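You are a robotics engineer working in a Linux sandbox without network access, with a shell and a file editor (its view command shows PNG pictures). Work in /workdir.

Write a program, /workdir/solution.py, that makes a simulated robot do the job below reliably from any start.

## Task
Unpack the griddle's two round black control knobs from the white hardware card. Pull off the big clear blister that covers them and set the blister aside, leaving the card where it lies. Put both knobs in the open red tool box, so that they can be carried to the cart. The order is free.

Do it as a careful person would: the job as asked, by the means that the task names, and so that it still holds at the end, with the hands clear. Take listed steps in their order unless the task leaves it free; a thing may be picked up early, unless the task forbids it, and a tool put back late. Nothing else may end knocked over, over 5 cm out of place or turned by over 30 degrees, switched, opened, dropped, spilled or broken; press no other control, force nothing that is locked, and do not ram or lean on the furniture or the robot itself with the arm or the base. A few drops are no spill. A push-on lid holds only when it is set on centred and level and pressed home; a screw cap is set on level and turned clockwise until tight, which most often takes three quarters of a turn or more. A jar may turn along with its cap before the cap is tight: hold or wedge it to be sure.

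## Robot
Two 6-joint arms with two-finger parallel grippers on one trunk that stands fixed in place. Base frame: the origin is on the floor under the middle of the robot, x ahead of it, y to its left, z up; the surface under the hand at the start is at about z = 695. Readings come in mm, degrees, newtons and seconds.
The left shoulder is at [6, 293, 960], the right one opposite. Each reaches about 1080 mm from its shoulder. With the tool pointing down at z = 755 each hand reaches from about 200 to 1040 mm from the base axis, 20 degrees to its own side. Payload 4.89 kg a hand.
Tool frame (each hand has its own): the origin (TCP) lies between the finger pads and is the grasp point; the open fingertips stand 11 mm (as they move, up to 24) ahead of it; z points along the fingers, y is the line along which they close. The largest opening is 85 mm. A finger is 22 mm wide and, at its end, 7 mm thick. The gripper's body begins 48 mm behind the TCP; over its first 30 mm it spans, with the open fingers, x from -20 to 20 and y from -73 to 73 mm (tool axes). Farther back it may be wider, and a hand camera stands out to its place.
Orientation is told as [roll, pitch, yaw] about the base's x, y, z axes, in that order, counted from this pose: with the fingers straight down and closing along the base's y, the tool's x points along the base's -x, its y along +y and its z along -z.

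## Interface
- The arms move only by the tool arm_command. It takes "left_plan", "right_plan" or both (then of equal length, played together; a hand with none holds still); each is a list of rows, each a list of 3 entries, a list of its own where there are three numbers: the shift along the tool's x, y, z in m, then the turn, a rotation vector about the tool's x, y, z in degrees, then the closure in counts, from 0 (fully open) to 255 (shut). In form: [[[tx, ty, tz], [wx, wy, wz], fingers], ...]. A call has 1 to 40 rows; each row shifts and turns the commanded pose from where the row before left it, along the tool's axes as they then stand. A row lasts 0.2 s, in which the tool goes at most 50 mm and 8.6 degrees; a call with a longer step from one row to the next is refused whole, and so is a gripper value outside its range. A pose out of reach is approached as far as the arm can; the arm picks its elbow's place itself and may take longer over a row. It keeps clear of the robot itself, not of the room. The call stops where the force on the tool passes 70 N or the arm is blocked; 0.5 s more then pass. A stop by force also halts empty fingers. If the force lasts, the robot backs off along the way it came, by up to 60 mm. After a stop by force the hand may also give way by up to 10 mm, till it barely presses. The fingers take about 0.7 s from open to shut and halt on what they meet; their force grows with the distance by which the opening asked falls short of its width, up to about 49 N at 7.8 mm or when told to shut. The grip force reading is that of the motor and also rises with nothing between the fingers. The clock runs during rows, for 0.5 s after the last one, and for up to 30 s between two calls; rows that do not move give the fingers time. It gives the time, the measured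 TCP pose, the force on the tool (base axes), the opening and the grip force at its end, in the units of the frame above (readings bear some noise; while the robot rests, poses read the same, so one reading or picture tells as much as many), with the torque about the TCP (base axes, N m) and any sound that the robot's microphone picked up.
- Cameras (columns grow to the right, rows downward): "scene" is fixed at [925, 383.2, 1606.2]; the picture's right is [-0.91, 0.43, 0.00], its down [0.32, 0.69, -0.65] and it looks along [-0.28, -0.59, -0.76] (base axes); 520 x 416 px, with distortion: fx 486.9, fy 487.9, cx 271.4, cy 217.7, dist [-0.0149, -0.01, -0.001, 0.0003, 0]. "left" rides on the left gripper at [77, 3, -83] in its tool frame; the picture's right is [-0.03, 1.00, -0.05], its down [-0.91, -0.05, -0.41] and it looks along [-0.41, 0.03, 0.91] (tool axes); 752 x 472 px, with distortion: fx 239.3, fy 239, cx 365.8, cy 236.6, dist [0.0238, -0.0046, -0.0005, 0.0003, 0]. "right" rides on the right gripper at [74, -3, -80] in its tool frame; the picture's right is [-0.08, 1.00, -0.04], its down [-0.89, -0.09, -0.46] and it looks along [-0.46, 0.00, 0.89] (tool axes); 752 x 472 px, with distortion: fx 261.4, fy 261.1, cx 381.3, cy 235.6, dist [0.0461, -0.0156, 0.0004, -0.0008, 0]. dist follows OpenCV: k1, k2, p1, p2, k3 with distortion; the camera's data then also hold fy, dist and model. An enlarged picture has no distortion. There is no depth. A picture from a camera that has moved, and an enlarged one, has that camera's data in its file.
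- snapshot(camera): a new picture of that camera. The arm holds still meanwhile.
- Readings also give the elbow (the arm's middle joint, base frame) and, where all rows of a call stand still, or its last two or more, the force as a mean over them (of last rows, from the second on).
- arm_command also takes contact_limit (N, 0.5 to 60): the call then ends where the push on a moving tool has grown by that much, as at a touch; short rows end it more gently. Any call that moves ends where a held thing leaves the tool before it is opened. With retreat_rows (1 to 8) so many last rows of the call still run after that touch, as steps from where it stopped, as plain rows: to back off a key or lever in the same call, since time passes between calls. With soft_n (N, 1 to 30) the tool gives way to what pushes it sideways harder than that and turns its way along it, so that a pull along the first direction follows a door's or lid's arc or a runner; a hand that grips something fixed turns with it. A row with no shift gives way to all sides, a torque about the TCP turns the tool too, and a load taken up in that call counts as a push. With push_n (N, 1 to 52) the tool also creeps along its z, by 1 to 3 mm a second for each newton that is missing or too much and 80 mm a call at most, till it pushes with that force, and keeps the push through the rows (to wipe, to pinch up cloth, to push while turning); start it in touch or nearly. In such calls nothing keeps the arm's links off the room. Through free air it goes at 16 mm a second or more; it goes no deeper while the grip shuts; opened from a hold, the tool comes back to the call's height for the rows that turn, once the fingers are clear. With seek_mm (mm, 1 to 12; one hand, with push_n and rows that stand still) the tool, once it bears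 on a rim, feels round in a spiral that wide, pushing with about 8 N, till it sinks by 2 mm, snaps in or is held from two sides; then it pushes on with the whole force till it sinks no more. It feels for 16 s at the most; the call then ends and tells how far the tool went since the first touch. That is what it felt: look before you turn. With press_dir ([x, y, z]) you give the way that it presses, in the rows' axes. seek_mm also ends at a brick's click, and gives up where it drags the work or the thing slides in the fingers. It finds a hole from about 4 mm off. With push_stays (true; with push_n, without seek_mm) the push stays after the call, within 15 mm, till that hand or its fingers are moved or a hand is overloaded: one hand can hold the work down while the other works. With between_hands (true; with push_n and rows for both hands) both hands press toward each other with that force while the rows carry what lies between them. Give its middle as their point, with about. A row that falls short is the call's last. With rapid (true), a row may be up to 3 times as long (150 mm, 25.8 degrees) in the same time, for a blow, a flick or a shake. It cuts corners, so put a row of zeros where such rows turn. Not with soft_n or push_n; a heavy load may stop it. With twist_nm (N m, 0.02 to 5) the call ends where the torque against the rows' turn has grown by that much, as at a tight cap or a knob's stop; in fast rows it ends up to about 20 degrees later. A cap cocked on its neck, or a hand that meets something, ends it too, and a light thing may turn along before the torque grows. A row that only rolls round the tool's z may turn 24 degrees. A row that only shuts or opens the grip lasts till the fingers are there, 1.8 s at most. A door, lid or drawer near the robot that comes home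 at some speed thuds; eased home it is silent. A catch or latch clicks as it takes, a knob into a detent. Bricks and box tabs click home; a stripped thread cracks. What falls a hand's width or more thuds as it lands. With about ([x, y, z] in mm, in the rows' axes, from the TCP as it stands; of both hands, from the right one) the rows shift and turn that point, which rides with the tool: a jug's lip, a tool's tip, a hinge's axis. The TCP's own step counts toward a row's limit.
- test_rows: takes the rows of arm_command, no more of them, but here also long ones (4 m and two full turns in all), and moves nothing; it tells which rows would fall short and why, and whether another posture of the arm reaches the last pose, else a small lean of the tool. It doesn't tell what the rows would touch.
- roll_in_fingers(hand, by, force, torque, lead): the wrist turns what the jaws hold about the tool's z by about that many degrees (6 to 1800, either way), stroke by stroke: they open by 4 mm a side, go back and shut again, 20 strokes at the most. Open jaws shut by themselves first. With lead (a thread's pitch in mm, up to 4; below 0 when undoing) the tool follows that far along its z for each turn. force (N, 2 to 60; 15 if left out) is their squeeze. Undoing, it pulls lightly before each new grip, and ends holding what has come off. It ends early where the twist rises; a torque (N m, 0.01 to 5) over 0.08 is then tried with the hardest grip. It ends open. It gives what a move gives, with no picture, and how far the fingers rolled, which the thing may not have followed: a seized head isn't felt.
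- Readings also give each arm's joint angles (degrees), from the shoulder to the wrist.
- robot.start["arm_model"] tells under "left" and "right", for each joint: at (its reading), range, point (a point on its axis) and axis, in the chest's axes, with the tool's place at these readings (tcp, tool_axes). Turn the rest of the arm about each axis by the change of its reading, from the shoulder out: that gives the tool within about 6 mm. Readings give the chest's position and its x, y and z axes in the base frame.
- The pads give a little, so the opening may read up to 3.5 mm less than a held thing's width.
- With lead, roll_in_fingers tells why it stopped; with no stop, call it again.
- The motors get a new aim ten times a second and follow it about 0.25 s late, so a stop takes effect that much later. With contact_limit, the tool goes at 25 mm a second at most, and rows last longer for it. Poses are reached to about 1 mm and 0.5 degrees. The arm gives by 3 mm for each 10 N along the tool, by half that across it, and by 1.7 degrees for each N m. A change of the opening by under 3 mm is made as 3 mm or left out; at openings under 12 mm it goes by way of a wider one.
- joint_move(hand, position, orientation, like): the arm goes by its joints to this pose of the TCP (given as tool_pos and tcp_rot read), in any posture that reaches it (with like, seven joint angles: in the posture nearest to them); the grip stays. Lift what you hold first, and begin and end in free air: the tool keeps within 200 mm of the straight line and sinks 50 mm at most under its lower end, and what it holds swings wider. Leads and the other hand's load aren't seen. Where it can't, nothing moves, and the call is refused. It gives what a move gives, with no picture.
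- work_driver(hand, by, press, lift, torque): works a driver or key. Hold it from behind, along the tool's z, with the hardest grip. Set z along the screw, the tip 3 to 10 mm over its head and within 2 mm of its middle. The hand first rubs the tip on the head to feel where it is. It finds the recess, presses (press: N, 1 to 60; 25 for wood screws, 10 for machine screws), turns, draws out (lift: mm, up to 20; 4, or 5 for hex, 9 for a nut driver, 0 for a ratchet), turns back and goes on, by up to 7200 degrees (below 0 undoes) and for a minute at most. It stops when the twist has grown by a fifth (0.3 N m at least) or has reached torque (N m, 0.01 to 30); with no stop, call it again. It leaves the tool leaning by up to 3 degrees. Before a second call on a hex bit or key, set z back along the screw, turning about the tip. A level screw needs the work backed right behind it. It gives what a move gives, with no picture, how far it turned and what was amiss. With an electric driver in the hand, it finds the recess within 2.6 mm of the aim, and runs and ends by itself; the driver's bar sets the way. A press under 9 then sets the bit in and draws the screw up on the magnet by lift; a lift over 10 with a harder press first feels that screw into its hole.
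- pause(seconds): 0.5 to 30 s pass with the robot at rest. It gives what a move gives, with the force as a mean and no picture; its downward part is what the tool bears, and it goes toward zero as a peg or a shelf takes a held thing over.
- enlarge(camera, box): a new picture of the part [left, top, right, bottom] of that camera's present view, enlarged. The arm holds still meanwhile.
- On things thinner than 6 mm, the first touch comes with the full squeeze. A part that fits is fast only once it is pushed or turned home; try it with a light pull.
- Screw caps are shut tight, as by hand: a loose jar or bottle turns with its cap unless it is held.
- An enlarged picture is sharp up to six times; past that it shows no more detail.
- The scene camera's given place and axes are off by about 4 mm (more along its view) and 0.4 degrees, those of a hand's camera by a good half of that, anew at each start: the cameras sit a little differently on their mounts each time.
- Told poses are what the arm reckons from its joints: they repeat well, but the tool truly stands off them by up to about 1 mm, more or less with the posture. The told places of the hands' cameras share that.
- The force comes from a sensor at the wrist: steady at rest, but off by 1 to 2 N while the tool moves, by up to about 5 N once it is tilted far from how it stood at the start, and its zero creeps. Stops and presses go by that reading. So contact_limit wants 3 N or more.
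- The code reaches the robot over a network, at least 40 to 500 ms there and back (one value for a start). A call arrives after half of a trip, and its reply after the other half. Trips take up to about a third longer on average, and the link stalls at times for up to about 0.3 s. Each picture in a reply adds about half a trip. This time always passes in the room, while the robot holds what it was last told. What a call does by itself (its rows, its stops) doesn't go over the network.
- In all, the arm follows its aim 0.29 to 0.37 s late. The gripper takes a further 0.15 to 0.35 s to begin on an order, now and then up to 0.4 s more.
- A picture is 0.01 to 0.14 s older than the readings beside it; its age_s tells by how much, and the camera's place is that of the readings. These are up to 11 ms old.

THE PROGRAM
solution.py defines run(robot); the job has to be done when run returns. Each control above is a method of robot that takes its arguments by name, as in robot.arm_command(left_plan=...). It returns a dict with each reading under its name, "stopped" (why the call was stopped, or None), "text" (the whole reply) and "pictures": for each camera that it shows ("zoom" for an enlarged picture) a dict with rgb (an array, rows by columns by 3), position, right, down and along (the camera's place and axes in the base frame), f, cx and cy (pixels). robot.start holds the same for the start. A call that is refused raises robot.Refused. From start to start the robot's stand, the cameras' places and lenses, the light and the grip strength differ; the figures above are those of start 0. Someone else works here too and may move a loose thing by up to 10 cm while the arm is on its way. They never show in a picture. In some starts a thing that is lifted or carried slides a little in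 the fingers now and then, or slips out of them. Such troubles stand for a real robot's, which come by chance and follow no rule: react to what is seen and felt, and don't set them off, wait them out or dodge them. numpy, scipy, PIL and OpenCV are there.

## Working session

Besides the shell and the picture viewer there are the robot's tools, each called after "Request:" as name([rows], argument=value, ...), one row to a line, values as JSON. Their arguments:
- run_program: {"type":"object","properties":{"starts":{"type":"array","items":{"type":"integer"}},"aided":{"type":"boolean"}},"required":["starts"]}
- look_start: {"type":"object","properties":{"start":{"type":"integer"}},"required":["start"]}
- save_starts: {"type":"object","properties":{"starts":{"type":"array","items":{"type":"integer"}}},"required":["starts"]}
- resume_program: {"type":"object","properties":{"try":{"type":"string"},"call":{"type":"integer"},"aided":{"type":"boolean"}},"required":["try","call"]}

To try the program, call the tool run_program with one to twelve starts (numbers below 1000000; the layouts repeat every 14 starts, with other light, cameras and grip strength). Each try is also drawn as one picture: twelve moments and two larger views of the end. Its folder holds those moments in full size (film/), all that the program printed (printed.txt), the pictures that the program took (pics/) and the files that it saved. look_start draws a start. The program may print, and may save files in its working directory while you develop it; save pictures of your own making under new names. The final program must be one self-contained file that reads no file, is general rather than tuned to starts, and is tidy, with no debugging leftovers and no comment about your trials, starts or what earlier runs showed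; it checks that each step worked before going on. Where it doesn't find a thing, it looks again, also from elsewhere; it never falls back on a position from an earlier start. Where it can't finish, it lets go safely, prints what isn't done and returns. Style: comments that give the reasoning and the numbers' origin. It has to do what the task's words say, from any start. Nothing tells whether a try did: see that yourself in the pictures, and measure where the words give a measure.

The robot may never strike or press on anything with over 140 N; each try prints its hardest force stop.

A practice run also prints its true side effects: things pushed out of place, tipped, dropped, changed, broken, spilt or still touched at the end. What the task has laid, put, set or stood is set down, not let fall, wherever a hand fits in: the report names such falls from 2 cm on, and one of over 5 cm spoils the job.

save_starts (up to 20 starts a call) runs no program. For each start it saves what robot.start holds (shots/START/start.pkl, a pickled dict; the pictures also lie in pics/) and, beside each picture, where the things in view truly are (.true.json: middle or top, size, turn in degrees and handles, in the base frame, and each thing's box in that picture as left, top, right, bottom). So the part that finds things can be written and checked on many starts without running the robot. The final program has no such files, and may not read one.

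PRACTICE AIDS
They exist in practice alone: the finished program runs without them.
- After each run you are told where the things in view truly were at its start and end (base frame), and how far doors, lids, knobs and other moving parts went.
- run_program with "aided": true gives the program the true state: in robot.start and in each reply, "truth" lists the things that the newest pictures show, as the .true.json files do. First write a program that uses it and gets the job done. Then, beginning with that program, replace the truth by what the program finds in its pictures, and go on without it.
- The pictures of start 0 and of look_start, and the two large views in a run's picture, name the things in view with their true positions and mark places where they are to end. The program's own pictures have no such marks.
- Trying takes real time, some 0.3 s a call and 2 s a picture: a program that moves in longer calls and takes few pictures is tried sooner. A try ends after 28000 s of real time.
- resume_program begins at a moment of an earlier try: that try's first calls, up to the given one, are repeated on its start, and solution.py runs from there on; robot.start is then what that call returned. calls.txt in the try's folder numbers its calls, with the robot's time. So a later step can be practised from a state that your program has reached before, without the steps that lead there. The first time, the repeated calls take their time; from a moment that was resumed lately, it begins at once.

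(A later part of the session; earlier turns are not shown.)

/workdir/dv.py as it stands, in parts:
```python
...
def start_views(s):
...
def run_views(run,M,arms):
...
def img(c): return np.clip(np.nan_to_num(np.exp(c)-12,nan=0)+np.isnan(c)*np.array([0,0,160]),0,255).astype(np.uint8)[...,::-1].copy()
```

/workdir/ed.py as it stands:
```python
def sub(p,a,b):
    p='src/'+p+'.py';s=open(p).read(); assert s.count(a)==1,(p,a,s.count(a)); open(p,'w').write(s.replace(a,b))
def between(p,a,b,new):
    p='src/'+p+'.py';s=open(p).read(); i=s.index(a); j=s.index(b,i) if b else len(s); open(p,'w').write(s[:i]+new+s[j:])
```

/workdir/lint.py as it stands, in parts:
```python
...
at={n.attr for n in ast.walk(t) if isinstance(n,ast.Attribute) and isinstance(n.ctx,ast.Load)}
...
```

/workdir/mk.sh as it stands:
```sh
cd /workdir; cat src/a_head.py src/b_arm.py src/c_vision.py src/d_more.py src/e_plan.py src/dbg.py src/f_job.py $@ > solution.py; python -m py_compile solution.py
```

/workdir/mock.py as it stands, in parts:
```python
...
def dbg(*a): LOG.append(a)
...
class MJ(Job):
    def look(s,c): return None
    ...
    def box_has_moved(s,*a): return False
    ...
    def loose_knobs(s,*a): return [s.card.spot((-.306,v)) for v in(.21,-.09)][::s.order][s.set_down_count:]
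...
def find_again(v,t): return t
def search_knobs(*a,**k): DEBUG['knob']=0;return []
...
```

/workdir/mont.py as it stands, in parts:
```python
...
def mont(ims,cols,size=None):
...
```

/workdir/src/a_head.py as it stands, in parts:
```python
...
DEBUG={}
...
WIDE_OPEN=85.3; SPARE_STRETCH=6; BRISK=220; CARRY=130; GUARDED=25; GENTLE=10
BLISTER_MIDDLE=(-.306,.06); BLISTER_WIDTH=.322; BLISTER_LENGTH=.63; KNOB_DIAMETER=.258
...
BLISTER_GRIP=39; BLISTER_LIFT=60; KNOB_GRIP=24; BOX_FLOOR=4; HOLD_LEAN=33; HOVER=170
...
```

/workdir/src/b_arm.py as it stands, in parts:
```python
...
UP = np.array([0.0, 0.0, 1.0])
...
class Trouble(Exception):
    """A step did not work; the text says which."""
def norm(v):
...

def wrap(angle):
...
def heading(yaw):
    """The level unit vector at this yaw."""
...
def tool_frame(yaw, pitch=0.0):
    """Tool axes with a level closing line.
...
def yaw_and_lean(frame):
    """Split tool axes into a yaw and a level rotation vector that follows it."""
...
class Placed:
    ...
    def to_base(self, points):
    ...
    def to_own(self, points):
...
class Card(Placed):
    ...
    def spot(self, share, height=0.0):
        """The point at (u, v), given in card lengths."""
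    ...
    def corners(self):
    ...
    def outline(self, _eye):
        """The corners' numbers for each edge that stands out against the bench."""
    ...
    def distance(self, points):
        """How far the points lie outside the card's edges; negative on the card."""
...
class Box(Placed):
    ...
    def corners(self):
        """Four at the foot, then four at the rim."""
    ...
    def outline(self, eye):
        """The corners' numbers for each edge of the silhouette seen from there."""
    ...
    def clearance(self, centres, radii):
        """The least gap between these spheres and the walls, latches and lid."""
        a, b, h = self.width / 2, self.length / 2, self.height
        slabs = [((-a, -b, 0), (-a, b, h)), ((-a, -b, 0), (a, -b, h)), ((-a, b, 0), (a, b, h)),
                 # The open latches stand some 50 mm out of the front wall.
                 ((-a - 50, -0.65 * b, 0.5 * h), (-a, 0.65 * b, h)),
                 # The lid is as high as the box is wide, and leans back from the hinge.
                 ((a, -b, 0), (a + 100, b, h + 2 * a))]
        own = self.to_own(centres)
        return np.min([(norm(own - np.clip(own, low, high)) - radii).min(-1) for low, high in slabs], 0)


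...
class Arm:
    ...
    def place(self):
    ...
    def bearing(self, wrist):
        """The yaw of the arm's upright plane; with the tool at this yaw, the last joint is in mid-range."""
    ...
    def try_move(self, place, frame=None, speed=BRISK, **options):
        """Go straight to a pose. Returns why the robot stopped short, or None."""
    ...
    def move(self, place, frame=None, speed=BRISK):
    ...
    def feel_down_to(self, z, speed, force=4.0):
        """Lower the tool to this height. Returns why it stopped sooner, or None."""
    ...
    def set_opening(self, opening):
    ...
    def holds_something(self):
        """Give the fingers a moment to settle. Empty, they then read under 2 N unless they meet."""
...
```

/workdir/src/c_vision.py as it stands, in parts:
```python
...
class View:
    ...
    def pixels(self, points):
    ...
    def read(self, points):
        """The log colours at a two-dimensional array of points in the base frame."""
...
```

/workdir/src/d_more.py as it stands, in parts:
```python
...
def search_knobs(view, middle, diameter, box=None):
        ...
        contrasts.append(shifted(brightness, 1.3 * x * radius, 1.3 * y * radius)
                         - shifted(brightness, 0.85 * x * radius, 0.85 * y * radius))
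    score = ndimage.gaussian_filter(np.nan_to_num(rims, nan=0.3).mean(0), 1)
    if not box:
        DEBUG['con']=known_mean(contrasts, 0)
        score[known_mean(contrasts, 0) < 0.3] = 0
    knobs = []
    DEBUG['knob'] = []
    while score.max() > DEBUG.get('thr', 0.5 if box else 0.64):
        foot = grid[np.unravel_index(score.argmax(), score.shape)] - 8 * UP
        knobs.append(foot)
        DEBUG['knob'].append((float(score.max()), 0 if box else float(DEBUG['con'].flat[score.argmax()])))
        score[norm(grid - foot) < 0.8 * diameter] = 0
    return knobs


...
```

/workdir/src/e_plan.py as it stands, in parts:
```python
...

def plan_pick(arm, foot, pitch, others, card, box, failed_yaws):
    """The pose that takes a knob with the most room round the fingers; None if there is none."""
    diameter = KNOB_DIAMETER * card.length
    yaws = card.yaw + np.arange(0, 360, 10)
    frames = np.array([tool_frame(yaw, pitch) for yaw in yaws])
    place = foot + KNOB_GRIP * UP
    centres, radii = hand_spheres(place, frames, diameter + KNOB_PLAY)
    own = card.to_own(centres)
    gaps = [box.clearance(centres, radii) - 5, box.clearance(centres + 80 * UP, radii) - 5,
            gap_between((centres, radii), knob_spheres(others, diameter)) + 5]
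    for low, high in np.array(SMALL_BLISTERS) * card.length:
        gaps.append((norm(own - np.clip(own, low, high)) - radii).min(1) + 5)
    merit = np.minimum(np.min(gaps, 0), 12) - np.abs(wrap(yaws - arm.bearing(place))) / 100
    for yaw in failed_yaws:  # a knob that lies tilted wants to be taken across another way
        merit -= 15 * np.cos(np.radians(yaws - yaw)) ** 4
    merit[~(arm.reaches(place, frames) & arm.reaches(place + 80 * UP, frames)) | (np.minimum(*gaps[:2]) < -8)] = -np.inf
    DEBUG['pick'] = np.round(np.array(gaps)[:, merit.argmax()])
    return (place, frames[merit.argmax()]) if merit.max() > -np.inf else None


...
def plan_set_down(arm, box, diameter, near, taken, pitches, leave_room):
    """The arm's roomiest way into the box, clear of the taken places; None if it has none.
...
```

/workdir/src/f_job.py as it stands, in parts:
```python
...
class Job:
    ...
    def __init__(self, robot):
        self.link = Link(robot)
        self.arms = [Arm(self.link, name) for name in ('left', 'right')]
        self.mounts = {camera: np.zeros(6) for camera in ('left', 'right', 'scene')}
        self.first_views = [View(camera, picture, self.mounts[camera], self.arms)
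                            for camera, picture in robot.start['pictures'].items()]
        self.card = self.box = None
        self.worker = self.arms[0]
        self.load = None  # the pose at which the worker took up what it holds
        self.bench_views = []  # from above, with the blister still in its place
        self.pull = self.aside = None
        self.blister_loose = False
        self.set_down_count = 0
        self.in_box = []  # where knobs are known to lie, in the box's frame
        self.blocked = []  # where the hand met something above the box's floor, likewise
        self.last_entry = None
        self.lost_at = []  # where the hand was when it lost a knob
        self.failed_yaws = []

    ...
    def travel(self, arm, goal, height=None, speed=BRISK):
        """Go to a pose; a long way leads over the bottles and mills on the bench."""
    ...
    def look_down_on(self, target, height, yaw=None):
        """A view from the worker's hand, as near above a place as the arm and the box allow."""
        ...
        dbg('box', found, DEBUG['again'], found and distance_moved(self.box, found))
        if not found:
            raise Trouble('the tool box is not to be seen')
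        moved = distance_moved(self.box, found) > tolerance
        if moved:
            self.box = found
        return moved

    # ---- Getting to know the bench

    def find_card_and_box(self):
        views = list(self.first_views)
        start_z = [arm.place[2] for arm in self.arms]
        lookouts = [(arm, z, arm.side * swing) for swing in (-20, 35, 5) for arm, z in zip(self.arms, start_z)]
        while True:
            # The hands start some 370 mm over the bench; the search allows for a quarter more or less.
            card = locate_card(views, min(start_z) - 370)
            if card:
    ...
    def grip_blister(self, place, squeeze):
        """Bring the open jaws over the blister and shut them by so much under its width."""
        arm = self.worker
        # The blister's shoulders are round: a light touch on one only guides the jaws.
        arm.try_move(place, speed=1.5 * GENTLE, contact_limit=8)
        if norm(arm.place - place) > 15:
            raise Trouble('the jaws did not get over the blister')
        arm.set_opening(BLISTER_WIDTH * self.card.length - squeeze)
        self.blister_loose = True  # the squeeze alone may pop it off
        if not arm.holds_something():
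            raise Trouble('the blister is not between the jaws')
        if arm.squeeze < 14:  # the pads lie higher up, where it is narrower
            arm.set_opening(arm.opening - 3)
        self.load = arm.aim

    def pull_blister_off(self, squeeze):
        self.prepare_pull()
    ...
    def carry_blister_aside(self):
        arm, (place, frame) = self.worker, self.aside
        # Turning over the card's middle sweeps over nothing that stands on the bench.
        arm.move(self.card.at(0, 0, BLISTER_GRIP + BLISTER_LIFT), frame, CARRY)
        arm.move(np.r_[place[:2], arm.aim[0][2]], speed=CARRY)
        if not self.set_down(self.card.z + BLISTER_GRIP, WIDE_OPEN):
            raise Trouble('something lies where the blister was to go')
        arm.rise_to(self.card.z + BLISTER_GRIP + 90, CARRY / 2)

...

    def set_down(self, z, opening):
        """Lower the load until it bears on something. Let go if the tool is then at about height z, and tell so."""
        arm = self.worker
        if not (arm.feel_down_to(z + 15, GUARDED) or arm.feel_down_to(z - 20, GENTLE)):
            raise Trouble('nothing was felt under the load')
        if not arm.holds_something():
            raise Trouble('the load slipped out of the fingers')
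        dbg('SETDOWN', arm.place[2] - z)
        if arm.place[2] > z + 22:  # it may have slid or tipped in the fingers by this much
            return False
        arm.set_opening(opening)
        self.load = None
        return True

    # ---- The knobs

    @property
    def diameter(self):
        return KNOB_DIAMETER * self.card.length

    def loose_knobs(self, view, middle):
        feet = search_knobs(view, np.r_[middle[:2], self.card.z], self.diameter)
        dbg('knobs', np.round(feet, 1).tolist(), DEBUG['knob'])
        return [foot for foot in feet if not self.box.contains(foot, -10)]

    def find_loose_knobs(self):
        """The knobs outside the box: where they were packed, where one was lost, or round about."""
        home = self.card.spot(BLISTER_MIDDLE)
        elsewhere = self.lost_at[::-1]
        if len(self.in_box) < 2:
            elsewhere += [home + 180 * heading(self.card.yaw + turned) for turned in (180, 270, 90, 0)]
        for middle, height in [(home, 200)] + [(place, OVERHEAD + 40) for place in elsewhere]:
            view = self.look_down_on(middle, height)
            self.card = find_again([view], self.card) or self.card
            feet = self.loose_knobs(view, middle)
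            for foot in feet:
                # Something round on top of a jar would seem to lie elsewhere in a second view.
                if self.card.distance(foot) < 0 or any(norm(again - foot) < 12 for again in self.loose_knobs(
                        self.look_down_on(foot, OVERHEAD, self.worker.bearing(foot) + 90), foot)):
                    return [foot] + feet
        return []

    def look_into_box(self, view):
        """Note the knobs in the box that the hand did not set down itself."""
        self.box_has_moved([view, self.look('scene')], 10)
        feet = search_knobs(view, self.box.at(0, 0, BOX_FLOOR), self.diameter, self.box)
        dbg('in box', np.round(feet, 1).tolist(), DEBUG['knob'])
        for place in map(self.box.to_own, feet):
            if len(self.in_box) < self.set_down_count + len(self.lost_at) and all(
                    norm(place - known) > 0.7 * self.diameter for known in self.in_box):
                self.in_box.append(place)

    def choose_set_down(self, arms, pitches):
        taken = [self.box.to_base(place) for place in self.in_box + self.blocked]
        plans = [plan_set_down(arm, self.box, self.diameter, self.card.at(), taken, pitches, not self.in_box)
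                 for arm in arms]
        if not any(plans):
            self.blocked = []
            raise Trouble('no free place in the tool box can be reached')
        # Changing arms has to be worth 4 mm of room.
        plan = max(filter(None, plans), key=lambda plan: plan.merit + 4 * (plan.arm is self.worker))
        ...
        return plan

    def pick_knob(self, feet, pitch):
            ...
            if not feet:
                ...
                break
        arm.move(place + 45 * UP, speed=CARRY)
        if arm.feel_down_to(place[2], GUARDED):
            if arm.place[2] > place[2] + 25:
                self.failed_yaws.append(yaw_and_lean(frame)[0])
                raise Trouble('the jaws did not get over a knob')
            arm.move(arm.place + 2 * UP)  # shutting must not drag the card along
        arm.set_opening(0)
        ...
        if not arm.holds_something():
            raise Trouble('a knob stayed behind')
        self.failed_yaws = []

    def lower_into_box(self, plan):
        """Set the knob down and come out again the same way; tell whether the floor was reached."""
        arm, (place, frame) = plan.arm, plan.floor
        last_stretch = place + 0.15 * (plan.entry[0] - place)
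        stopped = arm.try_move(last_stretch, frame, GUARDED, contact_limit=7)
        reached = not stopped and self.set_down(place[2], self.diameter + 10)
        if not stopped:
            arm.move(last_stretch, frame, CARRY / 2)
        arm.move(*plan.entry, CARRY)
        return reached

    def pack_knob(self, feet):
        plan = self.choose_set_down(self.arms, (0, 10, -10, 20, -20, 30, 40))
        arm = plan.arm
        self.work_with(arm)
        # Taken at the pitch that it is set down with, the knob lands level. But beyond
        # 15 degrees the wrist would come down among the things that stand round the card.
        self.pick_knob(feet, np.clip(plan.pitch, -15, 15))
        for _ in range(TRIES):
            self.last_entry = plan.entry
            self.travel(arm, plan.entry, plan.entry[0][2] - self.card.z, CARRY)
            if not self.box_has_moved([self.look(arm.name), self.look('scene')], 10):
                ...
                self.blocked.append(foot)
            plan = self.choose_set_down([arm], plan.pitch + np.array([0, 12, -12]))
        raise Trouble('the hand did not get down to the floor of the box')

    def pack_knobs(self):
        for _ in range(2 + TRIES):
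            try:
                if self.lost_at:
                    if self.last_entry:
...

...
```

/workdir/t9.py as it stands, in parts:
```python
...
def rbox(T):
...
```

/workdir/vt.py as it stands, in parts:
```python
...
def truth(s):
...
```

View /workdir/v/a.png

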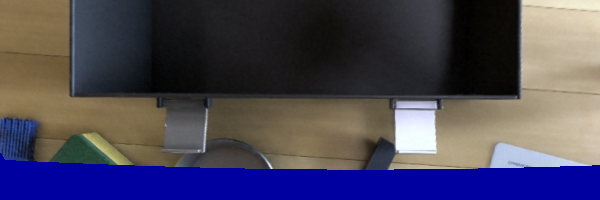

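```bash
cd /workdir && python - <<'E'
from ed import *
sub('b_arm','''                 # The open latches stand some 50 mm out of the front wall.
                 ((-a - 50, -0.65 * b, 0.5 * h), (-a, 0.65 * b, h)),
''','''                 # The two open latches, 48 mm wide, stand 52 mm out of the front wall.
                 *[((-a - 52, v - 24, 0.6 * h), (-a, v + 24, h)) for v in (-0.56 * b, 0.56 * b)],
''')
between('e_plan','def plan_pick(','    place = foot + KNOB_GRIP','''def plan_pick(arm, foot, pitch, others, card, box, failed_yaws):
    """The pose, at about this pitch, that takes a knob with the most room round the fingers; None if there is none."""
    diameter = KNOB_DIAMETER * card.length
    yaws, pitches = np.array(list(product(card.yaw + np.arange(0, 360, 10), (pitch, 0, 15, -15, 30, -30)))).T
    frames = np.array([tool_frame(*angles) for angles in zip(yaws, pitches)])
''')
sub('e_plan',"- np.abs(wrap(yaws - arm.bearing(place))) / 100","- np.abs(wrap(yaws - arm.bearing(place))) / 100 - np.abs(pitches - pitch) / 2")
sub('e_plan',"gaps = [box.clearance(centres, radii) - 5, box.clearance(centres + 80 * UP, radii) - 5,","gaps = [np.min([box.clearance(centres + rise * UP, radii) for rise in range(0, 150, 25)], 0) - 5,")
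sub('e_plan',"(np.minimum(*gaps[:2]) < -8)","(gaps[0] < -8)")

between('f_job','        self.set_down_count = 0','        self.last_entry = None','''        self.load_width = 0.0
        self.set_down_count = self.seen_in_box = 0
        self.taken = []  # in the box's frame: where a knob lies, or the hand met something
''')
sub('f_job','''            arm.set_opening(arm.opening - 3)
        self.load = arm.aim''','''            arm.set_opening(arm.opening - 3)
        self.load = arm.aim''')
sub('f_job','''        if not self.set_down(self.card.z + BLISTER_GRIP, WIDE_OPEN):
            raise Trouble('something lies where the blister was to go')
''','''        self.feel_for_support(self.card.z + BLISTER_GRIP)
        if not self.let_go(self.card.z + BLISTER_GRIP + 25, WIDE_OPEN):  # it may have slid or tipped by 25 mm
            raise Trouble('something lies where the blister was to go')
''')
between('f_job','    def set_down(self','    # ---- The knobs','')
sub('f_job','''    # ---- Getting to know the bench
''','''    def feel_for_support(self, z):
        """Lower the load until it bears on something, which is expected with the tool at height z."""
        if not (self.worker.feel_down_to(z + 15, GUARDED) or self.worker.feel_down_to(z - 20, GENTLE)):
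            raise Trouble('nothing was felt under the load')

    def let_go(self, highest_z, opening):
        """Open the jaws, unless the load was stopped too high to be standing; tell which."""
        arm = self.worker
        if not arm.holds_something():
            raise Trouble('the load slipped out of the fingers')
        dbg('SETDOWN', arm.place[2] - highest_z)
        if arm.place[2] < highest_z:
            arm.set_opening(opening)
            self.load = None
        return not self.load

    # ---- Getting to know the bench
''')
between('f_job','    def find_loose_knobs','    def choose_set_down','''    @property
    def packed(self):
        return max(self.set_down_count, self.seen_in_box)

    def find_loose_knobs(self):
        """The knobs outside the box, the one to take first: on the card, where one was lost, or round about."""
        home = self.card.spot(BLISTER_MIDDLE)
        elsewhere = self.lost_at[::-1]
        if self.packed < 2:
            elsewhere += [home + 180 * heading(self.card.yaw + turned) for turned in (180, 270, 90, 0)]
        for middle, height in [(home, 200)] + [(place, OVERHEAD + 40) for place in elsewhere]:
            view = self.look_down_on(middle, height)
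            self.card = find_again([view], self.card) or self.card
            feet = self.loose_knobs(view, middle)
            for foot in feet:
                # Something round on top of a jar would seem to lie elsewhere in a second view.
                if self.card.distance(foot) < 0 or any(norm(again - foot) < 14 for again in self.loose_knobs(
                        self.look_down_on(foot, OVERHEAD, self.worker.bearing(foot) + 90), foot)):
                    return [foot] + feet
        return []

    def look_into_box(self, view):
        """Note the knobs in the box, for one that was lost may have fallen in."""
        self.box_has_moved([view, self.look('scene')], 10)
        feet = search_knobs(view, self.box.at(0, 0, BOX_FLOOR), self.diameter, self.box)
        dbg('in box', np.round(feet, 1).tolist(), DEBUG['knob'])
        feet = feet[:self.set_down_count + len(self.lost_at)]
        self.taken += map(self.box.to_own, feet)
        self.seen_in_box = max(self.seen_in_box, len(feet))

''')
between('f_job','        taken = [self.box.to_base','        # Changing arms','''        taken = [self.box.to_base(place) for place in self.taken]
        plans = [plan_set_down(arm, self.box, self.diameter, self.card.at(), taken, pitches, not self.packed)
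                 for arm in arms]
        if not any(plans):
            raise Trouble('no free place in the tool box can be reached')
''')
sub('f_job','''        self.load = arm.aim
        self.failed_yaws.append(yaw_and_lean(frame)[0])
''','''        self.load, self.load_width = arm.aim, arm.width
''')
sub('f_job','''                self.failed_yaws.append(yaw_and_lean(frame)[0])
''','')
sub('f_job','''        arm.move(place + 45 * UP, speed=CARRY)
''','''        self.failed_yaws.append(yaw_and_lean(frame)[0])
        arm.move(place + 45 * UP, speed=CARRY)
''')
sub('f_job','''            raise Trouble('a knob stayed behind')
        self.failed_yaws = []
''','''            raise Trouble('a knob stayed behind')
        self.failed_yaws = []
''')
between('f_job','    def lower_into_box','    def pack_knob(','''    def lower_into_box(self, plan):
        """Set the knob down and come out again the same way; tell whether the floor was reached."""
        arm, (place, frame) = plan.arm, plan.floor
        last_stretch = place + 0.15 * (plan.entry[0] - place)
        stopped = arm.try_move(last_stretch, frame, GUARDED, contact_limit=7)
        if not stopped:
            self.feel_for_support(place[2])
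        # The knob narrows upward: where the jaws have closed further, it hangs lower by up to its height.
        slid = arm.width < self.load_width - 2
        self.taken.append(self.box.to_own(place - KNOB_GRIP * UP))
        reached = self.let_go(place[2] + (42 if slid else 18), self.diameter + 10)
        self.set_down_count += reached
        if not stopped:
            arm.move(last_stretch, frame, CARRY / 2)
        arm.move(*plan.entry, CARRY)
        return reached

''')
between('f_job','            self.travel(arm, plan.entry, plan','            plan = self.choose_set_down([arm]','''            # 20 mm more on the way take even a knob that has slid in the fingers over the rim.
            self.travel(arm, plan.entry, plan.entry[0][2] + 20 - self.card.z, CARRY)
            if not self.box_has_moved([self.look(arm.name), self.look('scene')], 10) and self.lower_into_box(plan):
                return
''')
sub('f_job','''        if len(self.in_box) < 2:
            raise Trouble(f'only {len(self.in_box)} of the 2 knobs could be got into the tool box')''','''        else:
            raise Trouble('a knob could not be got into the tool box')
        if self.packed < 2:
            raise Trouble(f'only {self.packed} of the 2 knobs could be found and put into the tool box')''')
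sub('f_job','for _ in range(2 + TRIES):\n            try:\n                if self.lost_at','for _ in range(2 * TRIES):\n            try:\n                if self.lost_at')
sub('d_more','0.5 if box else 0.64','0.52 if box else 0.62')
E
sh mk.sh; python lint.py; (python mock.py 0 14 0 > o1.txt &  python mock.py 100 124 1 > o2.txt; wait); cat o1.txt o2.txt | cut -c1-260
```

```text
unused globals set()
unknown attrs {'Refused', 'start'}
unused attrs {'run', '__init__'}
long [18, 749, 956, 1047, 1048, 1051, 1184]
0 0 ok {'spare': 6, 'box': 21, 'gap': 12} [('right', 90, 0, 0)] [('r', 10, [-12, 21]), ('r', 0, [None, 21])] 194 3.6
1 1 ok {'spare': 13, 'box': 25, 'gap': 10} [('left', 90, 20, 0)] [('l', 0, [25, None]), ('l', 0, [25, None])] 195 6.5
2 2 ok {'spare': 6, 'box': 19, 'gap': 20} [('right', 90, 0, 0)] [('r', 30, [-4, 13]), ('r', 30, [-1, 14])] 197 2.7
3 3 ok {'spare': 12, 'box': 12, 'gap': 26} [('right', 90, 0, 0)] [('r', 20, [None, 10]), ('r', 30, [None, 6])] 198 2.5
4 4 ok {'spare': 6, 'box': 16, 'gap': 23} [('right', 90, 0, 0)] [('l', 30, [13, None]), ('l', 10, [13, None])] 200 2.6
5 5 ok {'spare': 62, 'box': 31, 'gap': 17} [('right', 90, 0, 0)] [('r', 0, [None, 25]), ('r', 0, [None, 25])] 196 4.6
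6 6 ok {'spare': 35, 'box': 27, 'gap': 18} [('left', 90, 0, 0)] [('l', 0, [24, None]), ('l', 10, [23, None])] 197 5.0
7 7 ok {'spare': 11, 'box': 20, 'gap': 18} [('right', 90, 0, 0)] [('r', -10, [13, 23]), ('r', 10, [12, 23])] 195 3.2
8 8 ok {'spare': 10, 'box': 18, 'gap': 24} [('right', -90, 0, 0)] [('l', 0, [20, 7]), ('l', 30, [18, 4])] 195 2.8
9 9 ok {'spare': 14, 'box': 28, 'gap': 21} [('left', 90, 0, 0)] [('l', 0, [24, None]), ('l', 10, [23, None])] 196 4.6
10 10 ok {'spare': 12, 'box': 16, 'gap': 16} [('right', -90, 0, 0)] [('r', 20, [14, 11]), ('l', 0, [15, 10])] 197 2.8
11 11 ok {'spare': 7, 'box': 18, 'gap': 12} [('right', 90, 0, 0)] [('r', 10, [14, 17]), ('r', 30, [12, 15])] 197 3.1
12 12 ok {'spare': 18, 'box': 23, 'gap': 18} [('left', 90, 0, 0)] [('l', 0, [22, None]), ('l', 20, [22, None])] 199 5.3
13 13 ok {'spare': 14, 'box': 25, 'gap': 17} [('left', 90, 0, 0)] [('l', 0, [24, None]), ('l', 10, [23, None])] 197 4.9
Counter({'ok': 14})
113 1 ok {'spare': 94, 'box': 25, 'gap': 11} [('left', 90, 0, 30)] [('l', 0, [25, None]), ('l', 0, [25, None])] 193 5.2
Trying again: no free place in the tool box can be reached.
115 3 no free place in the tool box can be reached {'spare': 10, 'box': 9, 'gap': 22} [('right', 90, 0, 0)] [('r', 20, [None, -12])] 146 2.2
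Counter({'ok': 23, 'no free place in the tool box can be reached': 1})
```

```bash
cd /workdir && cp solution.py backup_v2.py
```

```text
(no output)
```

Request:
run_program(starts=[20,21,22,23,24,25,26,27])

```text
start 20: the program ran to its end; ended at 531 s after 244 calls; force stops 0; side effects: none; picture: runs/014_start20/film.png
truly, at the start (base frame, mm): hardware card middle [440.0, 450.0, 777.0], turned -171.0 degrees; control knob middle [516.0, 414.0, 784.0], turned 180.0 degrees; tool box middle [761.0, 743.0, 829.0], turned -1.0 degrees; control knob middle [505.0, 481.0, 784.0], turned -167.0 degrees; dish soap middle [302.0, 728.0, 879.0], turned -176.0 degrees; left tool box latch middle [640.0, 616.0, 858.0], turned to 80.0 degrees (shut 0.0, open 80.0); cross screwdriver middle [595.0, 170.0, 777.0], turned 107.0 degrees; instruction sheet middle [412.0, 191.0, 763.0], its own corners [[520.0, 338.0, 763.0], [297.0, 333.0, 763.0], [304.0, 44.0, 762.0], [528.0, 50.0, 762.0]], 100% lying open; cotter pin blister middle [435.0, 515.0, 767.0], turned -171.0 degrees; shear pin blister middle [365.0, 504.0, 773.0], turned -171.0 degrees; sprung leg of the cotter pin middle [433.0, 515.0, 764.0], turned to -0.0 degrees (shut 0.0, open 12.0); cotter pin middle [435.0, 516.0, 764.0], turned 39.0 degrees; shear pin middle [367.0, 506.0, 769.0], turned 7.0 degrees; knob blister middle [511.0, 448.0, 786.0], turned -171.0 degrees
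truly, at the end (base frame, mm): hardware card middle [440.0, 455.0, 777.0], turned -171.0 degrees; control knob middle [654.0, 724.0, 787.0], turned 67.0 degrees; tool box middle [761.0, 743.0, 829.0], turned -1.0 degrees; control knob middle [497.0, 481.0, 784.0], turned 180.0 degrees; cotter pin blister middle [435.0, 520.0, 767.0], turned -171.0 degrees; cotter pin middle [435.0, 520.0, 764.0], turned -7.0 degrees; sprung leg of the cotter pin middle [434.0, 519.0, 764.0], turned to -0.0 degrees (shut 0.0, open 12.0); shear pin blister middle [365.0, 509.0, 773.0], turned -171.0 degrees; shear pin middle [367.0, 507.0, 769.0], turned 8.0 degrees; penlight battery middle [616.0, 402.0, 769.0], turned 113.0 degrees; knob blister middle [413.0, 618.0, 785.0], turned -91.0 degrees; left tool box latch middle [640.0, 616.0, 858.0], turned to 80.0 degrees (shut 0.0, open 80.0); tank hook middle [655.0, 476.0, 776.0], turned 124.0 degrees; penlight battery middle [620.0, 356.0, 769.0], turned 97.0 degrees; shelf screw middle [748.0, 418.0, 767.0], turned 113.0 degrees; shelf screw middle [734.0, 381.0, 767.0], turned 168.0 degrees
truly, parts that move: left tool box latch turns from 0 (shut) to 80 (open) degrees: 80 at the start, 80 to 80 on the way, 80 at the end; sprung leg of the cotter pin turns from 0 (shut) to 12 (open) degrees: -0 at the start, -0 to -0 on the way, -0 at the end; tool box lid turns from 0 (shut) to 105 (open) degrees: 105 at the start, 105 to 105 on the way, 105 at the end; right tool box latch turns from 0 (shut) to 80 (open) degrees: 80 at the start, 80 to 80 on the way, 80 at the end
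Trying again: the load slipped out of the fingers.
Trying again: the tool box is not to be seen.
Trying again: the tool box is not to be seen.
Trying again: the tool box is not to be seen.
Trying again: the tool box is not to be seen.
Trying again: the tool box is not to be seen.
Trying again: the tool box is not to be seen.
Trying again: the tool box is not to be seen.
Not done: a knob could not be got into the tool box.

start 21: the program ran to its end; ended at 201 s after 92 calls; force stops 0; side effects: none; picture: runs/014_start21/film.png
truly, at the start (base frame, mm): hardware card middle [594.0, -9.0, 721.0], turned 137.0 degrees; control knob middle [612.0, -89.0, 727.0], turned 173.0 degrees; tool box middle [956.0, -95.0, 768.0], turned -40.0 degrees; control knob middle [657.0, -41.0, 727.0], turned 94.0 degrees; shear pin blister middle [590.0, 81.0, 716.0], turned 137.0 degrees; shear pin middle [593.0, 80.0, 713.0], turned -44.0 degrees; cotter pin blister middle [640.0, 34.0, 712.0], turned 137.0 degrees; lid middle [777.0, -382.0, 797.0], turned 118.0 degrees; sprung leg of the cotter pin middle [640.0, 35.0, 709.0], turned to -0.0 degrees (shut 0.0, open 12.0); cotter pin middle [641.0, 34.0, 709.0], turned -25.0 degrees; lid middle [770.0, -650.0, 983.0], turned 135.0 degrees; knob blister middle [634.0, -65.0, 729.0], turned 137.0 degrees; pliers middle [605.0, -329.0, 715.0], turned 32.0 degrees; penlight battery middle [633.0, -230.0, 713.0], turned 26.0 degrees; spice jar middle [777.0, -382.0, 755.0], turned 118.0 degrees; left tool box latch middle [797.0, -120.0, 795.0], turned to 80.0 degrees (shut 0.0, open 80.0)
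truly, at the end (base frame, mm): hardware card middle [595.0, -11.0, 721.0], turned 138.0 degrees; control knob middle [869.0, -17.0, 730.0], turned -84.0 degrees; tool box middle [956.0, -95.0, 768.0], turned -40.0 degrees; control knob middle [937.0, -74.0, 730.0], turned -74.0 degrees; lid middle [770.0, -650.0, 983.0], turned 135.0 degrees; cross screwdriver middle [473.0, -320.0, 721.0], turned 56.0 degrees; spanner middle [614.0, -433.0, 710.0], turned 67.0 degrees; pliers middle [605.0, -329.0, 715.0], turned 32.0 degrees
truly, parts that move: sprung leg of the cotter pin turns from 0 (shut) to 12 (open) degrees: -0 at the start, -0 to -0 on the way, -0 at the end; left tool box latch turns from 0 (shut) to 80 (open) degrees: 80 at the start, 80 to 80 on the way, 80 at the end; right tool box latch turns from 0 (shut) to 80 (open) degrees: 80 at the start, 80 to 80 on the way, 80 at the end; tool box lid turns from 0 (shut) to 105 (open) degrees: 105 at the start, 105 to 105 on the way, 105 at the end
Done.

start 22: the program ran to its end; ended at 238 s after 94 calls; force stops 0; side effects: none; picture: runs/014_start22/film.png
truly, at the start (base frame, mm): hardware card middle [586.0, 43.0, 792.0], turned 132.0 degrees; control knob middle [598.0, -45.0, 799.0], turned 132.0 degrees; tool box middle [1015.0, -6.0, 839.0], turned -37.0 degrees; control knob middle [654.0, 7.0, 799.0], turned 142.0 degrees; lid middle [703.0, -247.0, 875.0], turned -138.0 degrees; shear pin blister middle [590.0, 140.0, 787.0], turned 132.0 degrees; shear pin middle [593.0, 139.0, 783.0], turned -49.0 degrees; cross screwdriver middle [553.0, -275.0, 793.0], turned 82.0 degrees; spice jar middle [703.0, -247.0, 829.0], turned -138.0 degrees; cotter pin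 blister middle [640.0, 85.0, 782.0], turned 132.0 degrees; sprung leg of the cotter pin middle [639.0, 86.0, 779.0], turned to -0.0 degrees (shut 0.0, open 12.0); penlight battery middle [647.0, -184.0, 784.0], turned 36.0 degrees; cotter pin middle [641.0, 85.0, 779.0], turned -25.0 degrees; instruction sheet middle [401.0, -167.0, 777.0], its own corners [[583.0, -136.0, 777.0], [417.0, 16.0, 777.0], [220.0, -198.0, 777.0], [386.0, -350.0, 777.0]], 100% lying open; pliers middle [600.0, -368.0, 784.0], turned 70.0 degrees
truly, at the end (base frame, mm): hardware card middle [586.0, 42.0, 792.0], turned 132.0 degrees; control knob middle [888.0, 60.0, 801.0], turned -125.0 degrees; tool box middle [1015.0, -6.0, 839.0], turned -37.0 degrees; control knob middle [985.0, 13.0, 801.0], turned -56.0 degrees; pliers middle [600.0, -368.0, 784.0], turned 70.0 degrees; cross screwdriver middle [553.0, -275.0, 793.0], turned 82.0 degrees
truly, parts that move: sprung leg of the cotter pin turns from 0 (shut) to 12 (open) degrees: -0 at the start, -0 to -0 on the way, -0 at the end; left tool box latch turns from 0 (shut) to 80 (open) degrees: 80 at the start, 80 to 80 on the way, 80 at the end; right tool box latch turns from 0 (shut) to 80 (open) degrees: 80 at the start, 80 to 80 on the way, 80 at the end; tool box lid turns from 0 (shut) to 105 (open) degrees: 105 at the start, 105 to 105 on the way, 105 at the end
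Done.

start 23: the program ran to its end; ended at 205 s after 93 calls; force stops 0; side effects: none; picture: runs/014_start23/film.png
truly, at the start (base frame, mm): hardware card middle [476.0, 476.0, 800.0], turned -169.0 degrees; control knob middle [557.0, 442.0, 807.0], turned -169.0 degrees; tool box middle [818.0, 742.0, 856.0], turned -3.0 degrees; control knob middle [543.0, 511.0, 807.0], turned -121.0 degrees; knob blister middle [550.0, 477.0, 810.0], turned -169.0 degrees; cotter pin blister middle [468.0, 543.0, 790.0], turned -169.0 degrees; salt mill middle [328.0, 687.0, 881.0], turned -12.0 degrees; shear pin blister middle [396.0, 529.0, 795.0], turned -169.0 degrees; left tool box latch middle [697.0, 614.0, 887.0], turned to 80.0 degrees (shut 0.0, open 80.0); cotter pin middle [468.0, 544.0, 786.0], turned 37.0 degrees; sprung leg of the cotter pin middle [466.0, 543.0, 786.0], turned to -0.0 degrees (shut 0.0, open 12.0); shear pin middle [398.0, 530.0, 791.0], turned 10.0 degrees; instruction sheet middle [443.0, 184.0, 784.0], its own corners [[562.0, 331.0, 785.0], [330.0, 335.0, 785.0], [325.0, 36.0, 784.0], [556.0, 32.0, 784.0]], 100% lying open; penlight battery middle [657.0, 370.0, 792.0], turned 112.0 degrees; cross screwdriver middle [638.0, 182.0, 801.0], turned 107.0 degrees; tank hook middle [737.0, 531.0, 799.0], turned 114.0 degrees
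truly, at the end (base frame, mm): hardware card middle [477.0, 477.0, 800.0], turned -169.0 degrees; control knob middle [803.0, 740.0, 810.0], turned 118.0 degrees; tool box middle [818.0, 742.0, 856.0], turned -3.0 degrees; control knob middle [706.0, 743.0, 810.0], turned 66.0 degrees; shear pin blister middle [396.0, 529.0, 795.0], turned -169.0 degrees; salt mill middle [328.0, 687.0, 881.0], turned -12.0 degrees; shear pin middle [399.0, 531.0, 792.0], turned 10.0 degrees; cotter pin blister middle [468.0, 544.0, 790.0], turned -169.0 degrees; sprung leg of the cotter pin middle [467.0, 544.0, 786.0], turned to -0.0 degrees (shut 0.0, open 12.0); cotter pin middle [469.0, 545.0, 786.0], turned 6.0 degrees; left tool box latch middle [697.0, 614.0, 887.0], turned to 80.0 degrees (shut 0.0, open 80.0); knob blister middle [484.0, 692.0, 809.0], turned 172.0 degrees
truly, parts that move: left tool box latch turns from 0 (shut) to 80 (open) degrees: 80 at the start, 80 to 80 on the way, 80 at the end; sprung leg of the cotter pin turns from 0 (shut) to 12 (open) degrees: -0 at the start, -0 to -0 on the way, -0 at the end; tool box lid turns from 0 (shut) to 105 (open) degrees: 105 at the start, 105 to 105 on the way, 105 at the end; right tool box latch turns from 0 (shut) to 80 (open) degrees: 80 at the start, 80 to 80 on the way, 80 at the end
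Done.

start 24: the program ran to its end; ended at 216 s after 95 calls; force stops 0; side effects: none; picture: runs/014_start24/film.png
truly, at the start (base frame, mm): hardware card middle [579.0, 13.0, 719.0], turned 129.0 degrees; control knob middle [585.0, -67.0, 724.0], turned 96.0 degrees; tool box middle [988.0, -47.0, 768.0], turned -43.0 degrees; control knob middle [635.0, -27.0, 724.0], turned 133.0 degrees; shear pin blister middle [588.0, 100.0, 714.0], turned 129.0 degrees; shear pin middle [590.0, 99.0, 711.0], turned -53.0 degrees; cotter pin blister middle [630.0, 48.0, 709.0], turned 129.0 degrees; sprung leg of the cotter pin middle [629.0, 49.0, 707.0], turned to -0.0 degrees (shut 0.0, open 12.0); cotter pin middle [631.0, 48.0, 707.0], turned -37.0 degrees; salt mill middle [774.0, -326.0, 789.0], turned -176.0 degrees; lid middle [786.0, -617.0, 969.0], turned 136.0 degrees; knob blister middle [610.0, -47.0, 727.0], turned 129.0 degrees; pliers middle [598.0, -318.0, 712.0], turned 47.0 degrees; cross screwdriver middle [518.0, -248.0, 719.0], turned 53.0 degrees; spanner middle [640.0, -369.0, 707.0], turned 51.0 degrees; penlight battery middle [635.0, -170.0, 711.0], turned 42.0 degrees
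truly, at the end (base frame, mm): hardware card middle [579.0, 13.0, 719.0], turned 129.0 degrees; control knob middle [952.0, -10.0, 727.0], turned -76.0 degrees; tool box middle [988.0, -47.0, 768.0], turned -43.0 degrees; control knob middle [889.0, 25.0, 727.0], turned -12.0 degrees; lid middle [786.0, -617.0, 969.0], turned 136.0 degrees
truly, parts that move: sprung leg of the cotter pin turns from 0 (shut) to 12 (open) degrees: -0 at the start, -0 to -0 on the way, -0 at the end; left tool box latch turns from 0 (shut) to 80 (open) degrees: 80 at the start, 80 to 80 on the way, 80 at the end; right tool box latch turns from 0 (shut) to 80 (open) degrees: 80 at the start, 80 to 80 on the way, 80 at the end; tool box lid turns from 0 (shut) to 105 (open) degrees: 105 at the start, 105 to 105 on the way, 105 at the end; right bench drawer slides from 0 (shut) to 310 (open) mm: 0 at the start, 0 to 0 on the way, 0 at the end
Done.

start 25: the program ran to its end; ended at 346 s after 136 calls; force stops 0; side effects: none; picture: runs/014_start25/film.png
truly, at the start (base frame, mm): hardware card middle [586.0, 7.0, 705.0], turned 141.0 degrees; control knob middle [608.0, -67.0, 711.0], turned 141.0 degrees; tool box middle [969.0, -26.0, 751.0], turned -37.0 degrees; control knob middle [647.0, -19.0, 711.0], turned 168.0 degrees; cross screwdriver middle [567.0, -289.0, 707.0], turned 41.0 degrees; penlight battery middle [638.0, -178.0, 698.0], turned 58.0 degrees; instruction sheet middle [414.0, -155.0, 691.0], its own corners [[577.0, -127.0, 691.0], [428.0, 10.0, 692.0], [251.0, -183.0, 691.0], [400.0, -320.0, 691.0]], 100% lying open; pliers middle [627.0, -314.0, 698.0], turned 51.0 degrees; knob blister middle [627.0, -43.0, 713.0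], turned 141.0 degrees; penlight battery middle [686.0, -196.0, 698.0], turned 3.0 degrees; shear pin blister middle [576.0, 91.0, 700.0], turned 141.0 degrees; shear pin middle [579.0, 91.0, 697.0], turned -41.0 degrees; spanner middle [662.0, -372.0, 694.0], turned 49.0 degrees; shelf screw middle [744.0, -234.0, 695.0], turned 125.0 degrees; salt mill middle [801.0, -319.0, 776.0], turned 2.0 degrees; cotter pin blister middle [626.0, 50.0, 696.0], turned 141.0 degrees
truly, at the end (base frame, mm): hardware card middle [586.0, 6.0, 705.0], turned 141.0 degrees; control knob middle [877.0, 24.0, 714.0], turned 105.0 degrees; tool box middle [969.0, -26.0, 751.0], turned -37.0 degrees; control knob middle [960.0, -11.0, 714.0], turned -168.0 degrees; lid middle [826.0, -591.0, 929.0], turned 140.0 degrees; cross screwdriver middle [567.0, -289.0, 707.0], turned 41.0 degrees
truly, parts that move: left tool box latch turns from 0 (shut) to 80 (open) degrees: 80 at the start, 80 to 80 on the way, 80 at the end; sprung leg of the cotter pin turns from 0 (shut) to 12 (open) degrees: -0 at the start, -0 to -0 on the way, -0 at the end; right tool box latch turns from 0 (shut) to 80 (open) degrees: 80 at the start, 80 to 80 on the way, 80 at the end; tool box lid turns from 0 (shut) to 105 (open) degrees: 105 at the start, 105 to 105 on the way, 105 at the end
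Trying again: the load slipped out of the fingers.
Trying again: the right arm stopped on its way (stopped in row 6 (right hand): the held thing left the tool; the commanded pose is now the measured one).
Done.

start 26: the program ran to its end; ended at 210 s after 93 calls; force stops 0; side effects: none; picture: runs/014_start26/film.png
truly, at the start (base frame, mm): hardware card middle [461.0, 456.0, 820.0], turned 167.0 degrees; control knob middle [523.0, 391.0, 827.0], turned 167.0 degrees; tool box middle [828.0, 685.0, 871.0], turned 7.0 degrees; control knob middle [539.0, 461.0, 827.0], turned 171.0 degrees; left tool box latch middle [721.0, 531.0, 900.0], turned to 80.0 degrees (shut 0.0, open 80.0); lid middle [430.0, 800.0, 905.0], turned -37.0 degrees; cotter pin blister middle [482.0, 523.0, 809.0], turned 167.0 degrees; knob blister middle [531.0, 426.0, 829.0], turned 167.0 degrees; sprung leg of the cotter pin middle [480.0, 523.0, 806.0], turned to -0.0 degrees (shut 0.0, open 12.0); cotter pin middle [482.0, 524.0, 806.0], turned 15.0 degrees; shear pin blister middle [408.0, 539.0, 815.0], turned 167.0 degrees; shear pin middle [411.0, 540.0, 811.0], turned -14.0 degrees; spice jar middle [430.0, 800.0, 858.0], turned -37.0 degrees; instruction sheet middle [446.0, 162.0, 804.0], its own corners [[567.0, 308.0, 804.0], [336.0, 316.0, 805.0], [325.0, 17.0, 804.0], [557.0, 9.0, 804.0]], 100% lying open; tool box lid middle [803.0, 878.0, 1039.0], turned to 105.0 degrees (shut 0.0, open 105.0); tank hook middle [723.0, 471.0, 819.0], turned 167.0 degrees
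truly, at the end (base frame, mm): hardware card middle [462.0, 456.0, 819.0], turned 167.0 degrees; control knob middle [703.0, 665.0, 830.0], turned -93.0 degrees; tool box middle [828.0, 685.0, 871.0], turned 7.0 degrees; control knob middle [820.0, 695.0, 830.0], turned 61.0 degrees; knob blister middle [498.0, 622.0, 827.0], turned -102.0 degrees; shear pin middle [412.0, 540.0, 811.0], turned -14.0 degrees; left tool box latch middle [721.0, 531.0, 900.0], turned to 80.0 degrees (shut 0.0, open 80.0); lid middle [430.0, 800.0, 905.0], turned -37.0 degrees
truly, parts that move: left tool box latch turns from 0 (shut) to 80 (open) degrees: 80 at the start, 80 to 80 on the way, 80 at the end; sprung leg of the cotter pin turns from 0 (shut) to 12 (open) degrees: -0 at the start, -0 to -0 on the way, -0 at the end; tool box lid turns from 0 (shut) to 105 (open) degrees: 105 at the start, 105 to 105 on the way, 105 at the end; right tool box latch turns from 0 (shut) to 80 (open) degrees: 80 at the start, 80 to 80 on the way, 80 at the end
Done.

start 27: the program ran to its end; ended at 238 s after 93 calls; force stops 0; side effects: none; picture: runs/014_start27/film.png
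truly, at the start (base frame, mm): hardware card middle [459.0, 466.0, 798.0], turned 178.0 degrees; control knob middle [526.0, 407.0, 805.0], turned 123.0 degrees; tool box middle [827.0, 718.0, 856.0], turned -1.0 degrees; control knob middle [535.0, 485.0, 805.0], turned -178.0 degrees; instruction sheet middle [448.0, 175.0, 783.0], its own corners [[566.0, 321.0, 783.0], [336.0, 326.0, 783.0], [329.0, 28.0, 783.0], [559.0, 23.0, 783.0]], 100% lying open; cross screwdriver middle [633.0, 194.0, 799.0], turned 112.0 degrees; left tool box latch middle [705.0, 585.0, 887.0], turned to 80.0 degrees (shut 0.0, open 80.0); salt shaker middle [528.0, 679.0, 830.0], turned -59.0 degrees; knob blister middle [533.0, 449.0, 807.0], turned 178.0 degrees; shear pin blister middle [391.0, 538.0, 793.0], turned 178.0 degrees; cotter pin blister middle [467.0, 535.0, 788.0], turned 178.0 degrees; sprung leg of the cotter pin middle [465.0, 536.0, 785.0], turned to -0.0 degrees (shut 0.0, open 12.0); cotter pin middle [467.0, 536.0, 785.0], turned 24.0 degrees; shear pin middle [393.0, 540.0, 790.0], turned -3.0 degrees
truly, at the end (base frame, mm): hardware card middle [459.0, 467.0, 798.0], turned 178.0 degrees; control knob middle [696.0, 714.0, 809.0], turned -137.0 degrees; tool box middle [827.0, 718.0, 856.0], turned -1.0 degrees; control knob middle [818.0, 716.0, 809.0], turned 53.0 degrees; shear pin middle [393.0, 541.0, 790.0], turned -4.0 degrees; left tool box latch middle [705.0, 585.0, 887.0], turned to 80.0 degrees (shut 0.0, open 80.0); knob blister middle [409.0, 670.0, 806.0], turned 168.0 degrees; salt shaker middle [528.0, 679.0, 830.0], turned -59.0 degrees
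truly, parts that move: left tool box latch turns from 0 (shut) to 80 (open) degrees: 80 at the start, 80 to 80 on the way, 80 at the end; sprung leg of the cotter pin turns from 0 (shut) to 12 (open) degrees: -0 at the start, -0 to -0 on the way, -0 at the end; tool box lid turns from 0 (shut) to 105 (open) degrees: 105 at the start, 105 to 105 on the way, 105 at the end; right tool box latch turns from 0 (shut) to 80 (open) degrees: 80 at the start, 80 to 80 on the way, 80 at the end
Done.
```

```bash
cd /workdir; grep -h -E "^(box|STUDY Box)" runs/014_start20/log.txt | sed -E 's/([0-9]+\.[0-9]{1,2})[0-9]+/\1/g' | head -8; for s in 21 22 23 24 25 26 27; do echo $s $(grep -h -E "^(box|card) " runs/014_start$s/log.txt | sed -E 's/([0-9]+\.[0-9]{1,2})[0-9]+/\1/g; s/^(.).*\) \[/\1[/'); done; grep -h "left the tool" -B1 runs/014_start2[05]/log.txt | cut -c1-140
```

```text
box Box(x=750.87, y=738.69, z=761.51, yaw=88.99, width=197.47, length=414.06, height=145.04) [0.5, 0.5] 2.26
STUDY Box(x=754.45, y=736.44, z=761.66, yaw=88.76, width=190.42, length=408.02, height=153.71) 0.62
box Box(x=753.53, y=739.64, z=763.06, yaw=88.86, width=190.42, length=408.02, height=153.71) [0.5] 3.74
box Box(x=735.87, y=741.19, z=763.06, yaw=88.90, width=190.42, length=408.02, height=153.71) [0.5, 0.4] 19.52
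box None [0.3, 0.3] None
box None [0.4, 0.3] None
box None [0.4, 0.4] None
box None [0.4, 0.3] None
21 c[1.0, 1.0] 1.61 c[1.0, 1.0] 2.99 c[0.9, 0.9] 5.21 b[0.8, 0.8] 2.10 c[0.9, 0.9] 0.33 c[0.9, 0.9] 0.72 b[0.7, 0.7] 2.83 b[0.8, 0.8] 2.59
22 c[1.0, 1.0] 2.10 c[1.0, 1.0] 3.27 c[1.0, 1.0] 4.14 b[0.6, 0.6] 4.68 c[1.0, 1.0] 0.47 c[0.9, 0.9] 0.44 b[0.5] 1.10 b[0.6, 0.6] 3.77
23 c[1.0, 1.0] 2.20 c[1.0, 1.0] 4.85 c[0.9, 0.9] 7.59 b[0.8, 0.8] 4.54 c[0.9, 0.9] 0.81 c[0.9, 0.9] 0.82 b[0.9, 0.9] 1.35 b[0.9, 0.9] 2.16
24 c[1.0, 1.0] 1.37 c[1.0, 1.0] 3.68 c[0.9, 0.9] 3.91 b[0.8, 0.8] 2.33 c[1.0, 1.0] 0.85 c[0.9, 0.9] 0.40 b[0.6, 0.6] 1.26 b[0.6, 0.6] 6.79
25 c[1.0, 1.0] 0.64 c[1.0, 1.0] 4.46 c[1.0, 1.0] 4.94 b[0.8, 0.8] 2.85 c[0.9, 0.9] 0.70 c[0.9, 0.9] 0.37 b[0.8, 0.8] 0.90 b[0.8, 0.8] 1.10 b[0.8, 0.9] 2.92 b[0.8, 0.9] 1.19 b[0.8, 0.8] 1.32 b[0.7, 0.8] 1.58
26 c[1.0, 1.0] 1.22 c[1.0, 1.0] 1.54 c[1.0, 1.0] 1.34 b[0.8, 0.8] 1.26 c[0.9, 0.9] 0.38 c[0.9, 0.9] 0.82 b[0.9] 5.36 b[0.9] 4.90
27 c[1.0, 1.0] 1.92 c[1.0, 1.0] 4.26 c[0.6, 0.6] 7.49 b[0.8, 0.8] 3.46 c[1.0, 1.0] 0.48 c[0.9, 0.9] 0.49 b[0.9, 0.9] 2.39 b[1.0, 1.0] 0.42
39 104.5 r 12 [705.1, 155.3, 794.1] [0.3, 0.2, -119.1] F [-0.2, -0.4, 0.1] w 67.2 21.4 
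40 107.4 r 9 [705.2, 155.6, 749.7] [0.2, 0.2, -119.1] F [-0.2, -0.1, 1.6] w 63.1 0.4 stopped in row 9 (right hand): the held thing left the 
--
65 171.1 r 1 [606.9, -68.0, 776.3] [-0.1, 9.8, 81.1] F [0.3, -0.4, -1.7] w 53.2 60.5 
66 173.2 r 8 [606.9, -67.9, 849.9] [-0.1, 10.2, 81.1] F [0.5, -0.7, -1.5] w 32.3 1.9 stopped in row 6 (right hand): the held thing left the 
```

Request:
save_starts(starts=[20,21,22,23,24,25,26,27])

```text
shots/20: start.pkl, pics/000_scene.true.json, pics/000_right.true.json, pics/000_left.true.json
shots/21: start.pkl, pics/000_scene.true.json, pics/000_right.true.json, pics/000_left.true.json
shots/22: start.pkl, pics/000_scene.true.json, pics/000_right.true.json, pics/000_left.true.json
shots/23: start.pkl, pics/000_scene.true.json, pics/000_right.true.json, pics/000_left.true.json
shots/24: start.pkl, pics/000_scene.true.json, pics/000_right.true.json, pics/000_left.true.json
shots/25: start.pkl, pics/000_scene.true.json, pics/000_right.true.json, pics/000_left.true.json
shots/26: start.pkl, pics/000_scene.true.json, pics/000_right.true.json, pics/000_left.true.json
shots/27: start.pkl, pics/000_scene.true.json, pics/000_right.true.json, pics/000_left.true.json
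```

```bash
cd /workdir && cat t9.py | head -8; cat > t12.py <<'E'
from dv import *
from t9 import rbox
ims=[]
for s in (20,22):
    V,M,arms=start_views(s);R=run_views(f'014_start{s}',M,arms);T=rbox(truth(s));print(np.round(astuple(T)))
    L=open(f'runs/014_start{s}/log.txt').read();i=L.index('STUDY Box');b=eval(L[i+6:L.index(')',i)+1]);print(np.round(astuple(b)))
    for v in (R[4],R[5],V[2]):
        im=img(v.colours);im=(255*(im/255)**.6).astype(np.uint8);P=v.pixels(b.corners())
        for i,j in b.outline(v.eye):
            for p in v.pixels(np.linspace(b.corners()[i],b.corners()[j],20)): cv2.circle(im,tuple(p.astype(int).tolist()),1,(0,255,0),-1)
        ims.append(im)
cv2.imwrite('v/a.png',mont(ims,3,(480,320)))
E
python t12.py
```

```text
from dv import *
def rbox(T):
    b=tbox(T);b.width-=18;b.height-=8;return b
if __name__=='__main__':
  for s in range(14):
    st=start(s);arms=mkarms(st);b=rbox(truth(s));o=[]
    P=b.at(np.arange(-b.width/2+42,b.width/2-42,10)[:,None],np.arange(-b.length/2+42,b.length/2-42,10)[None],28).reshape(-1,3)
    D=norm(P[:,None]-P)>85
[761. 743. 762.  89. 206. 426. 126.]
[754. 736. 762.  89. 190. 408. 154.]
[1015.   -6.  777.   53.  233.  431.  116.]
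[1017.   -6.  776.   53.  232.  431.  116.]
```

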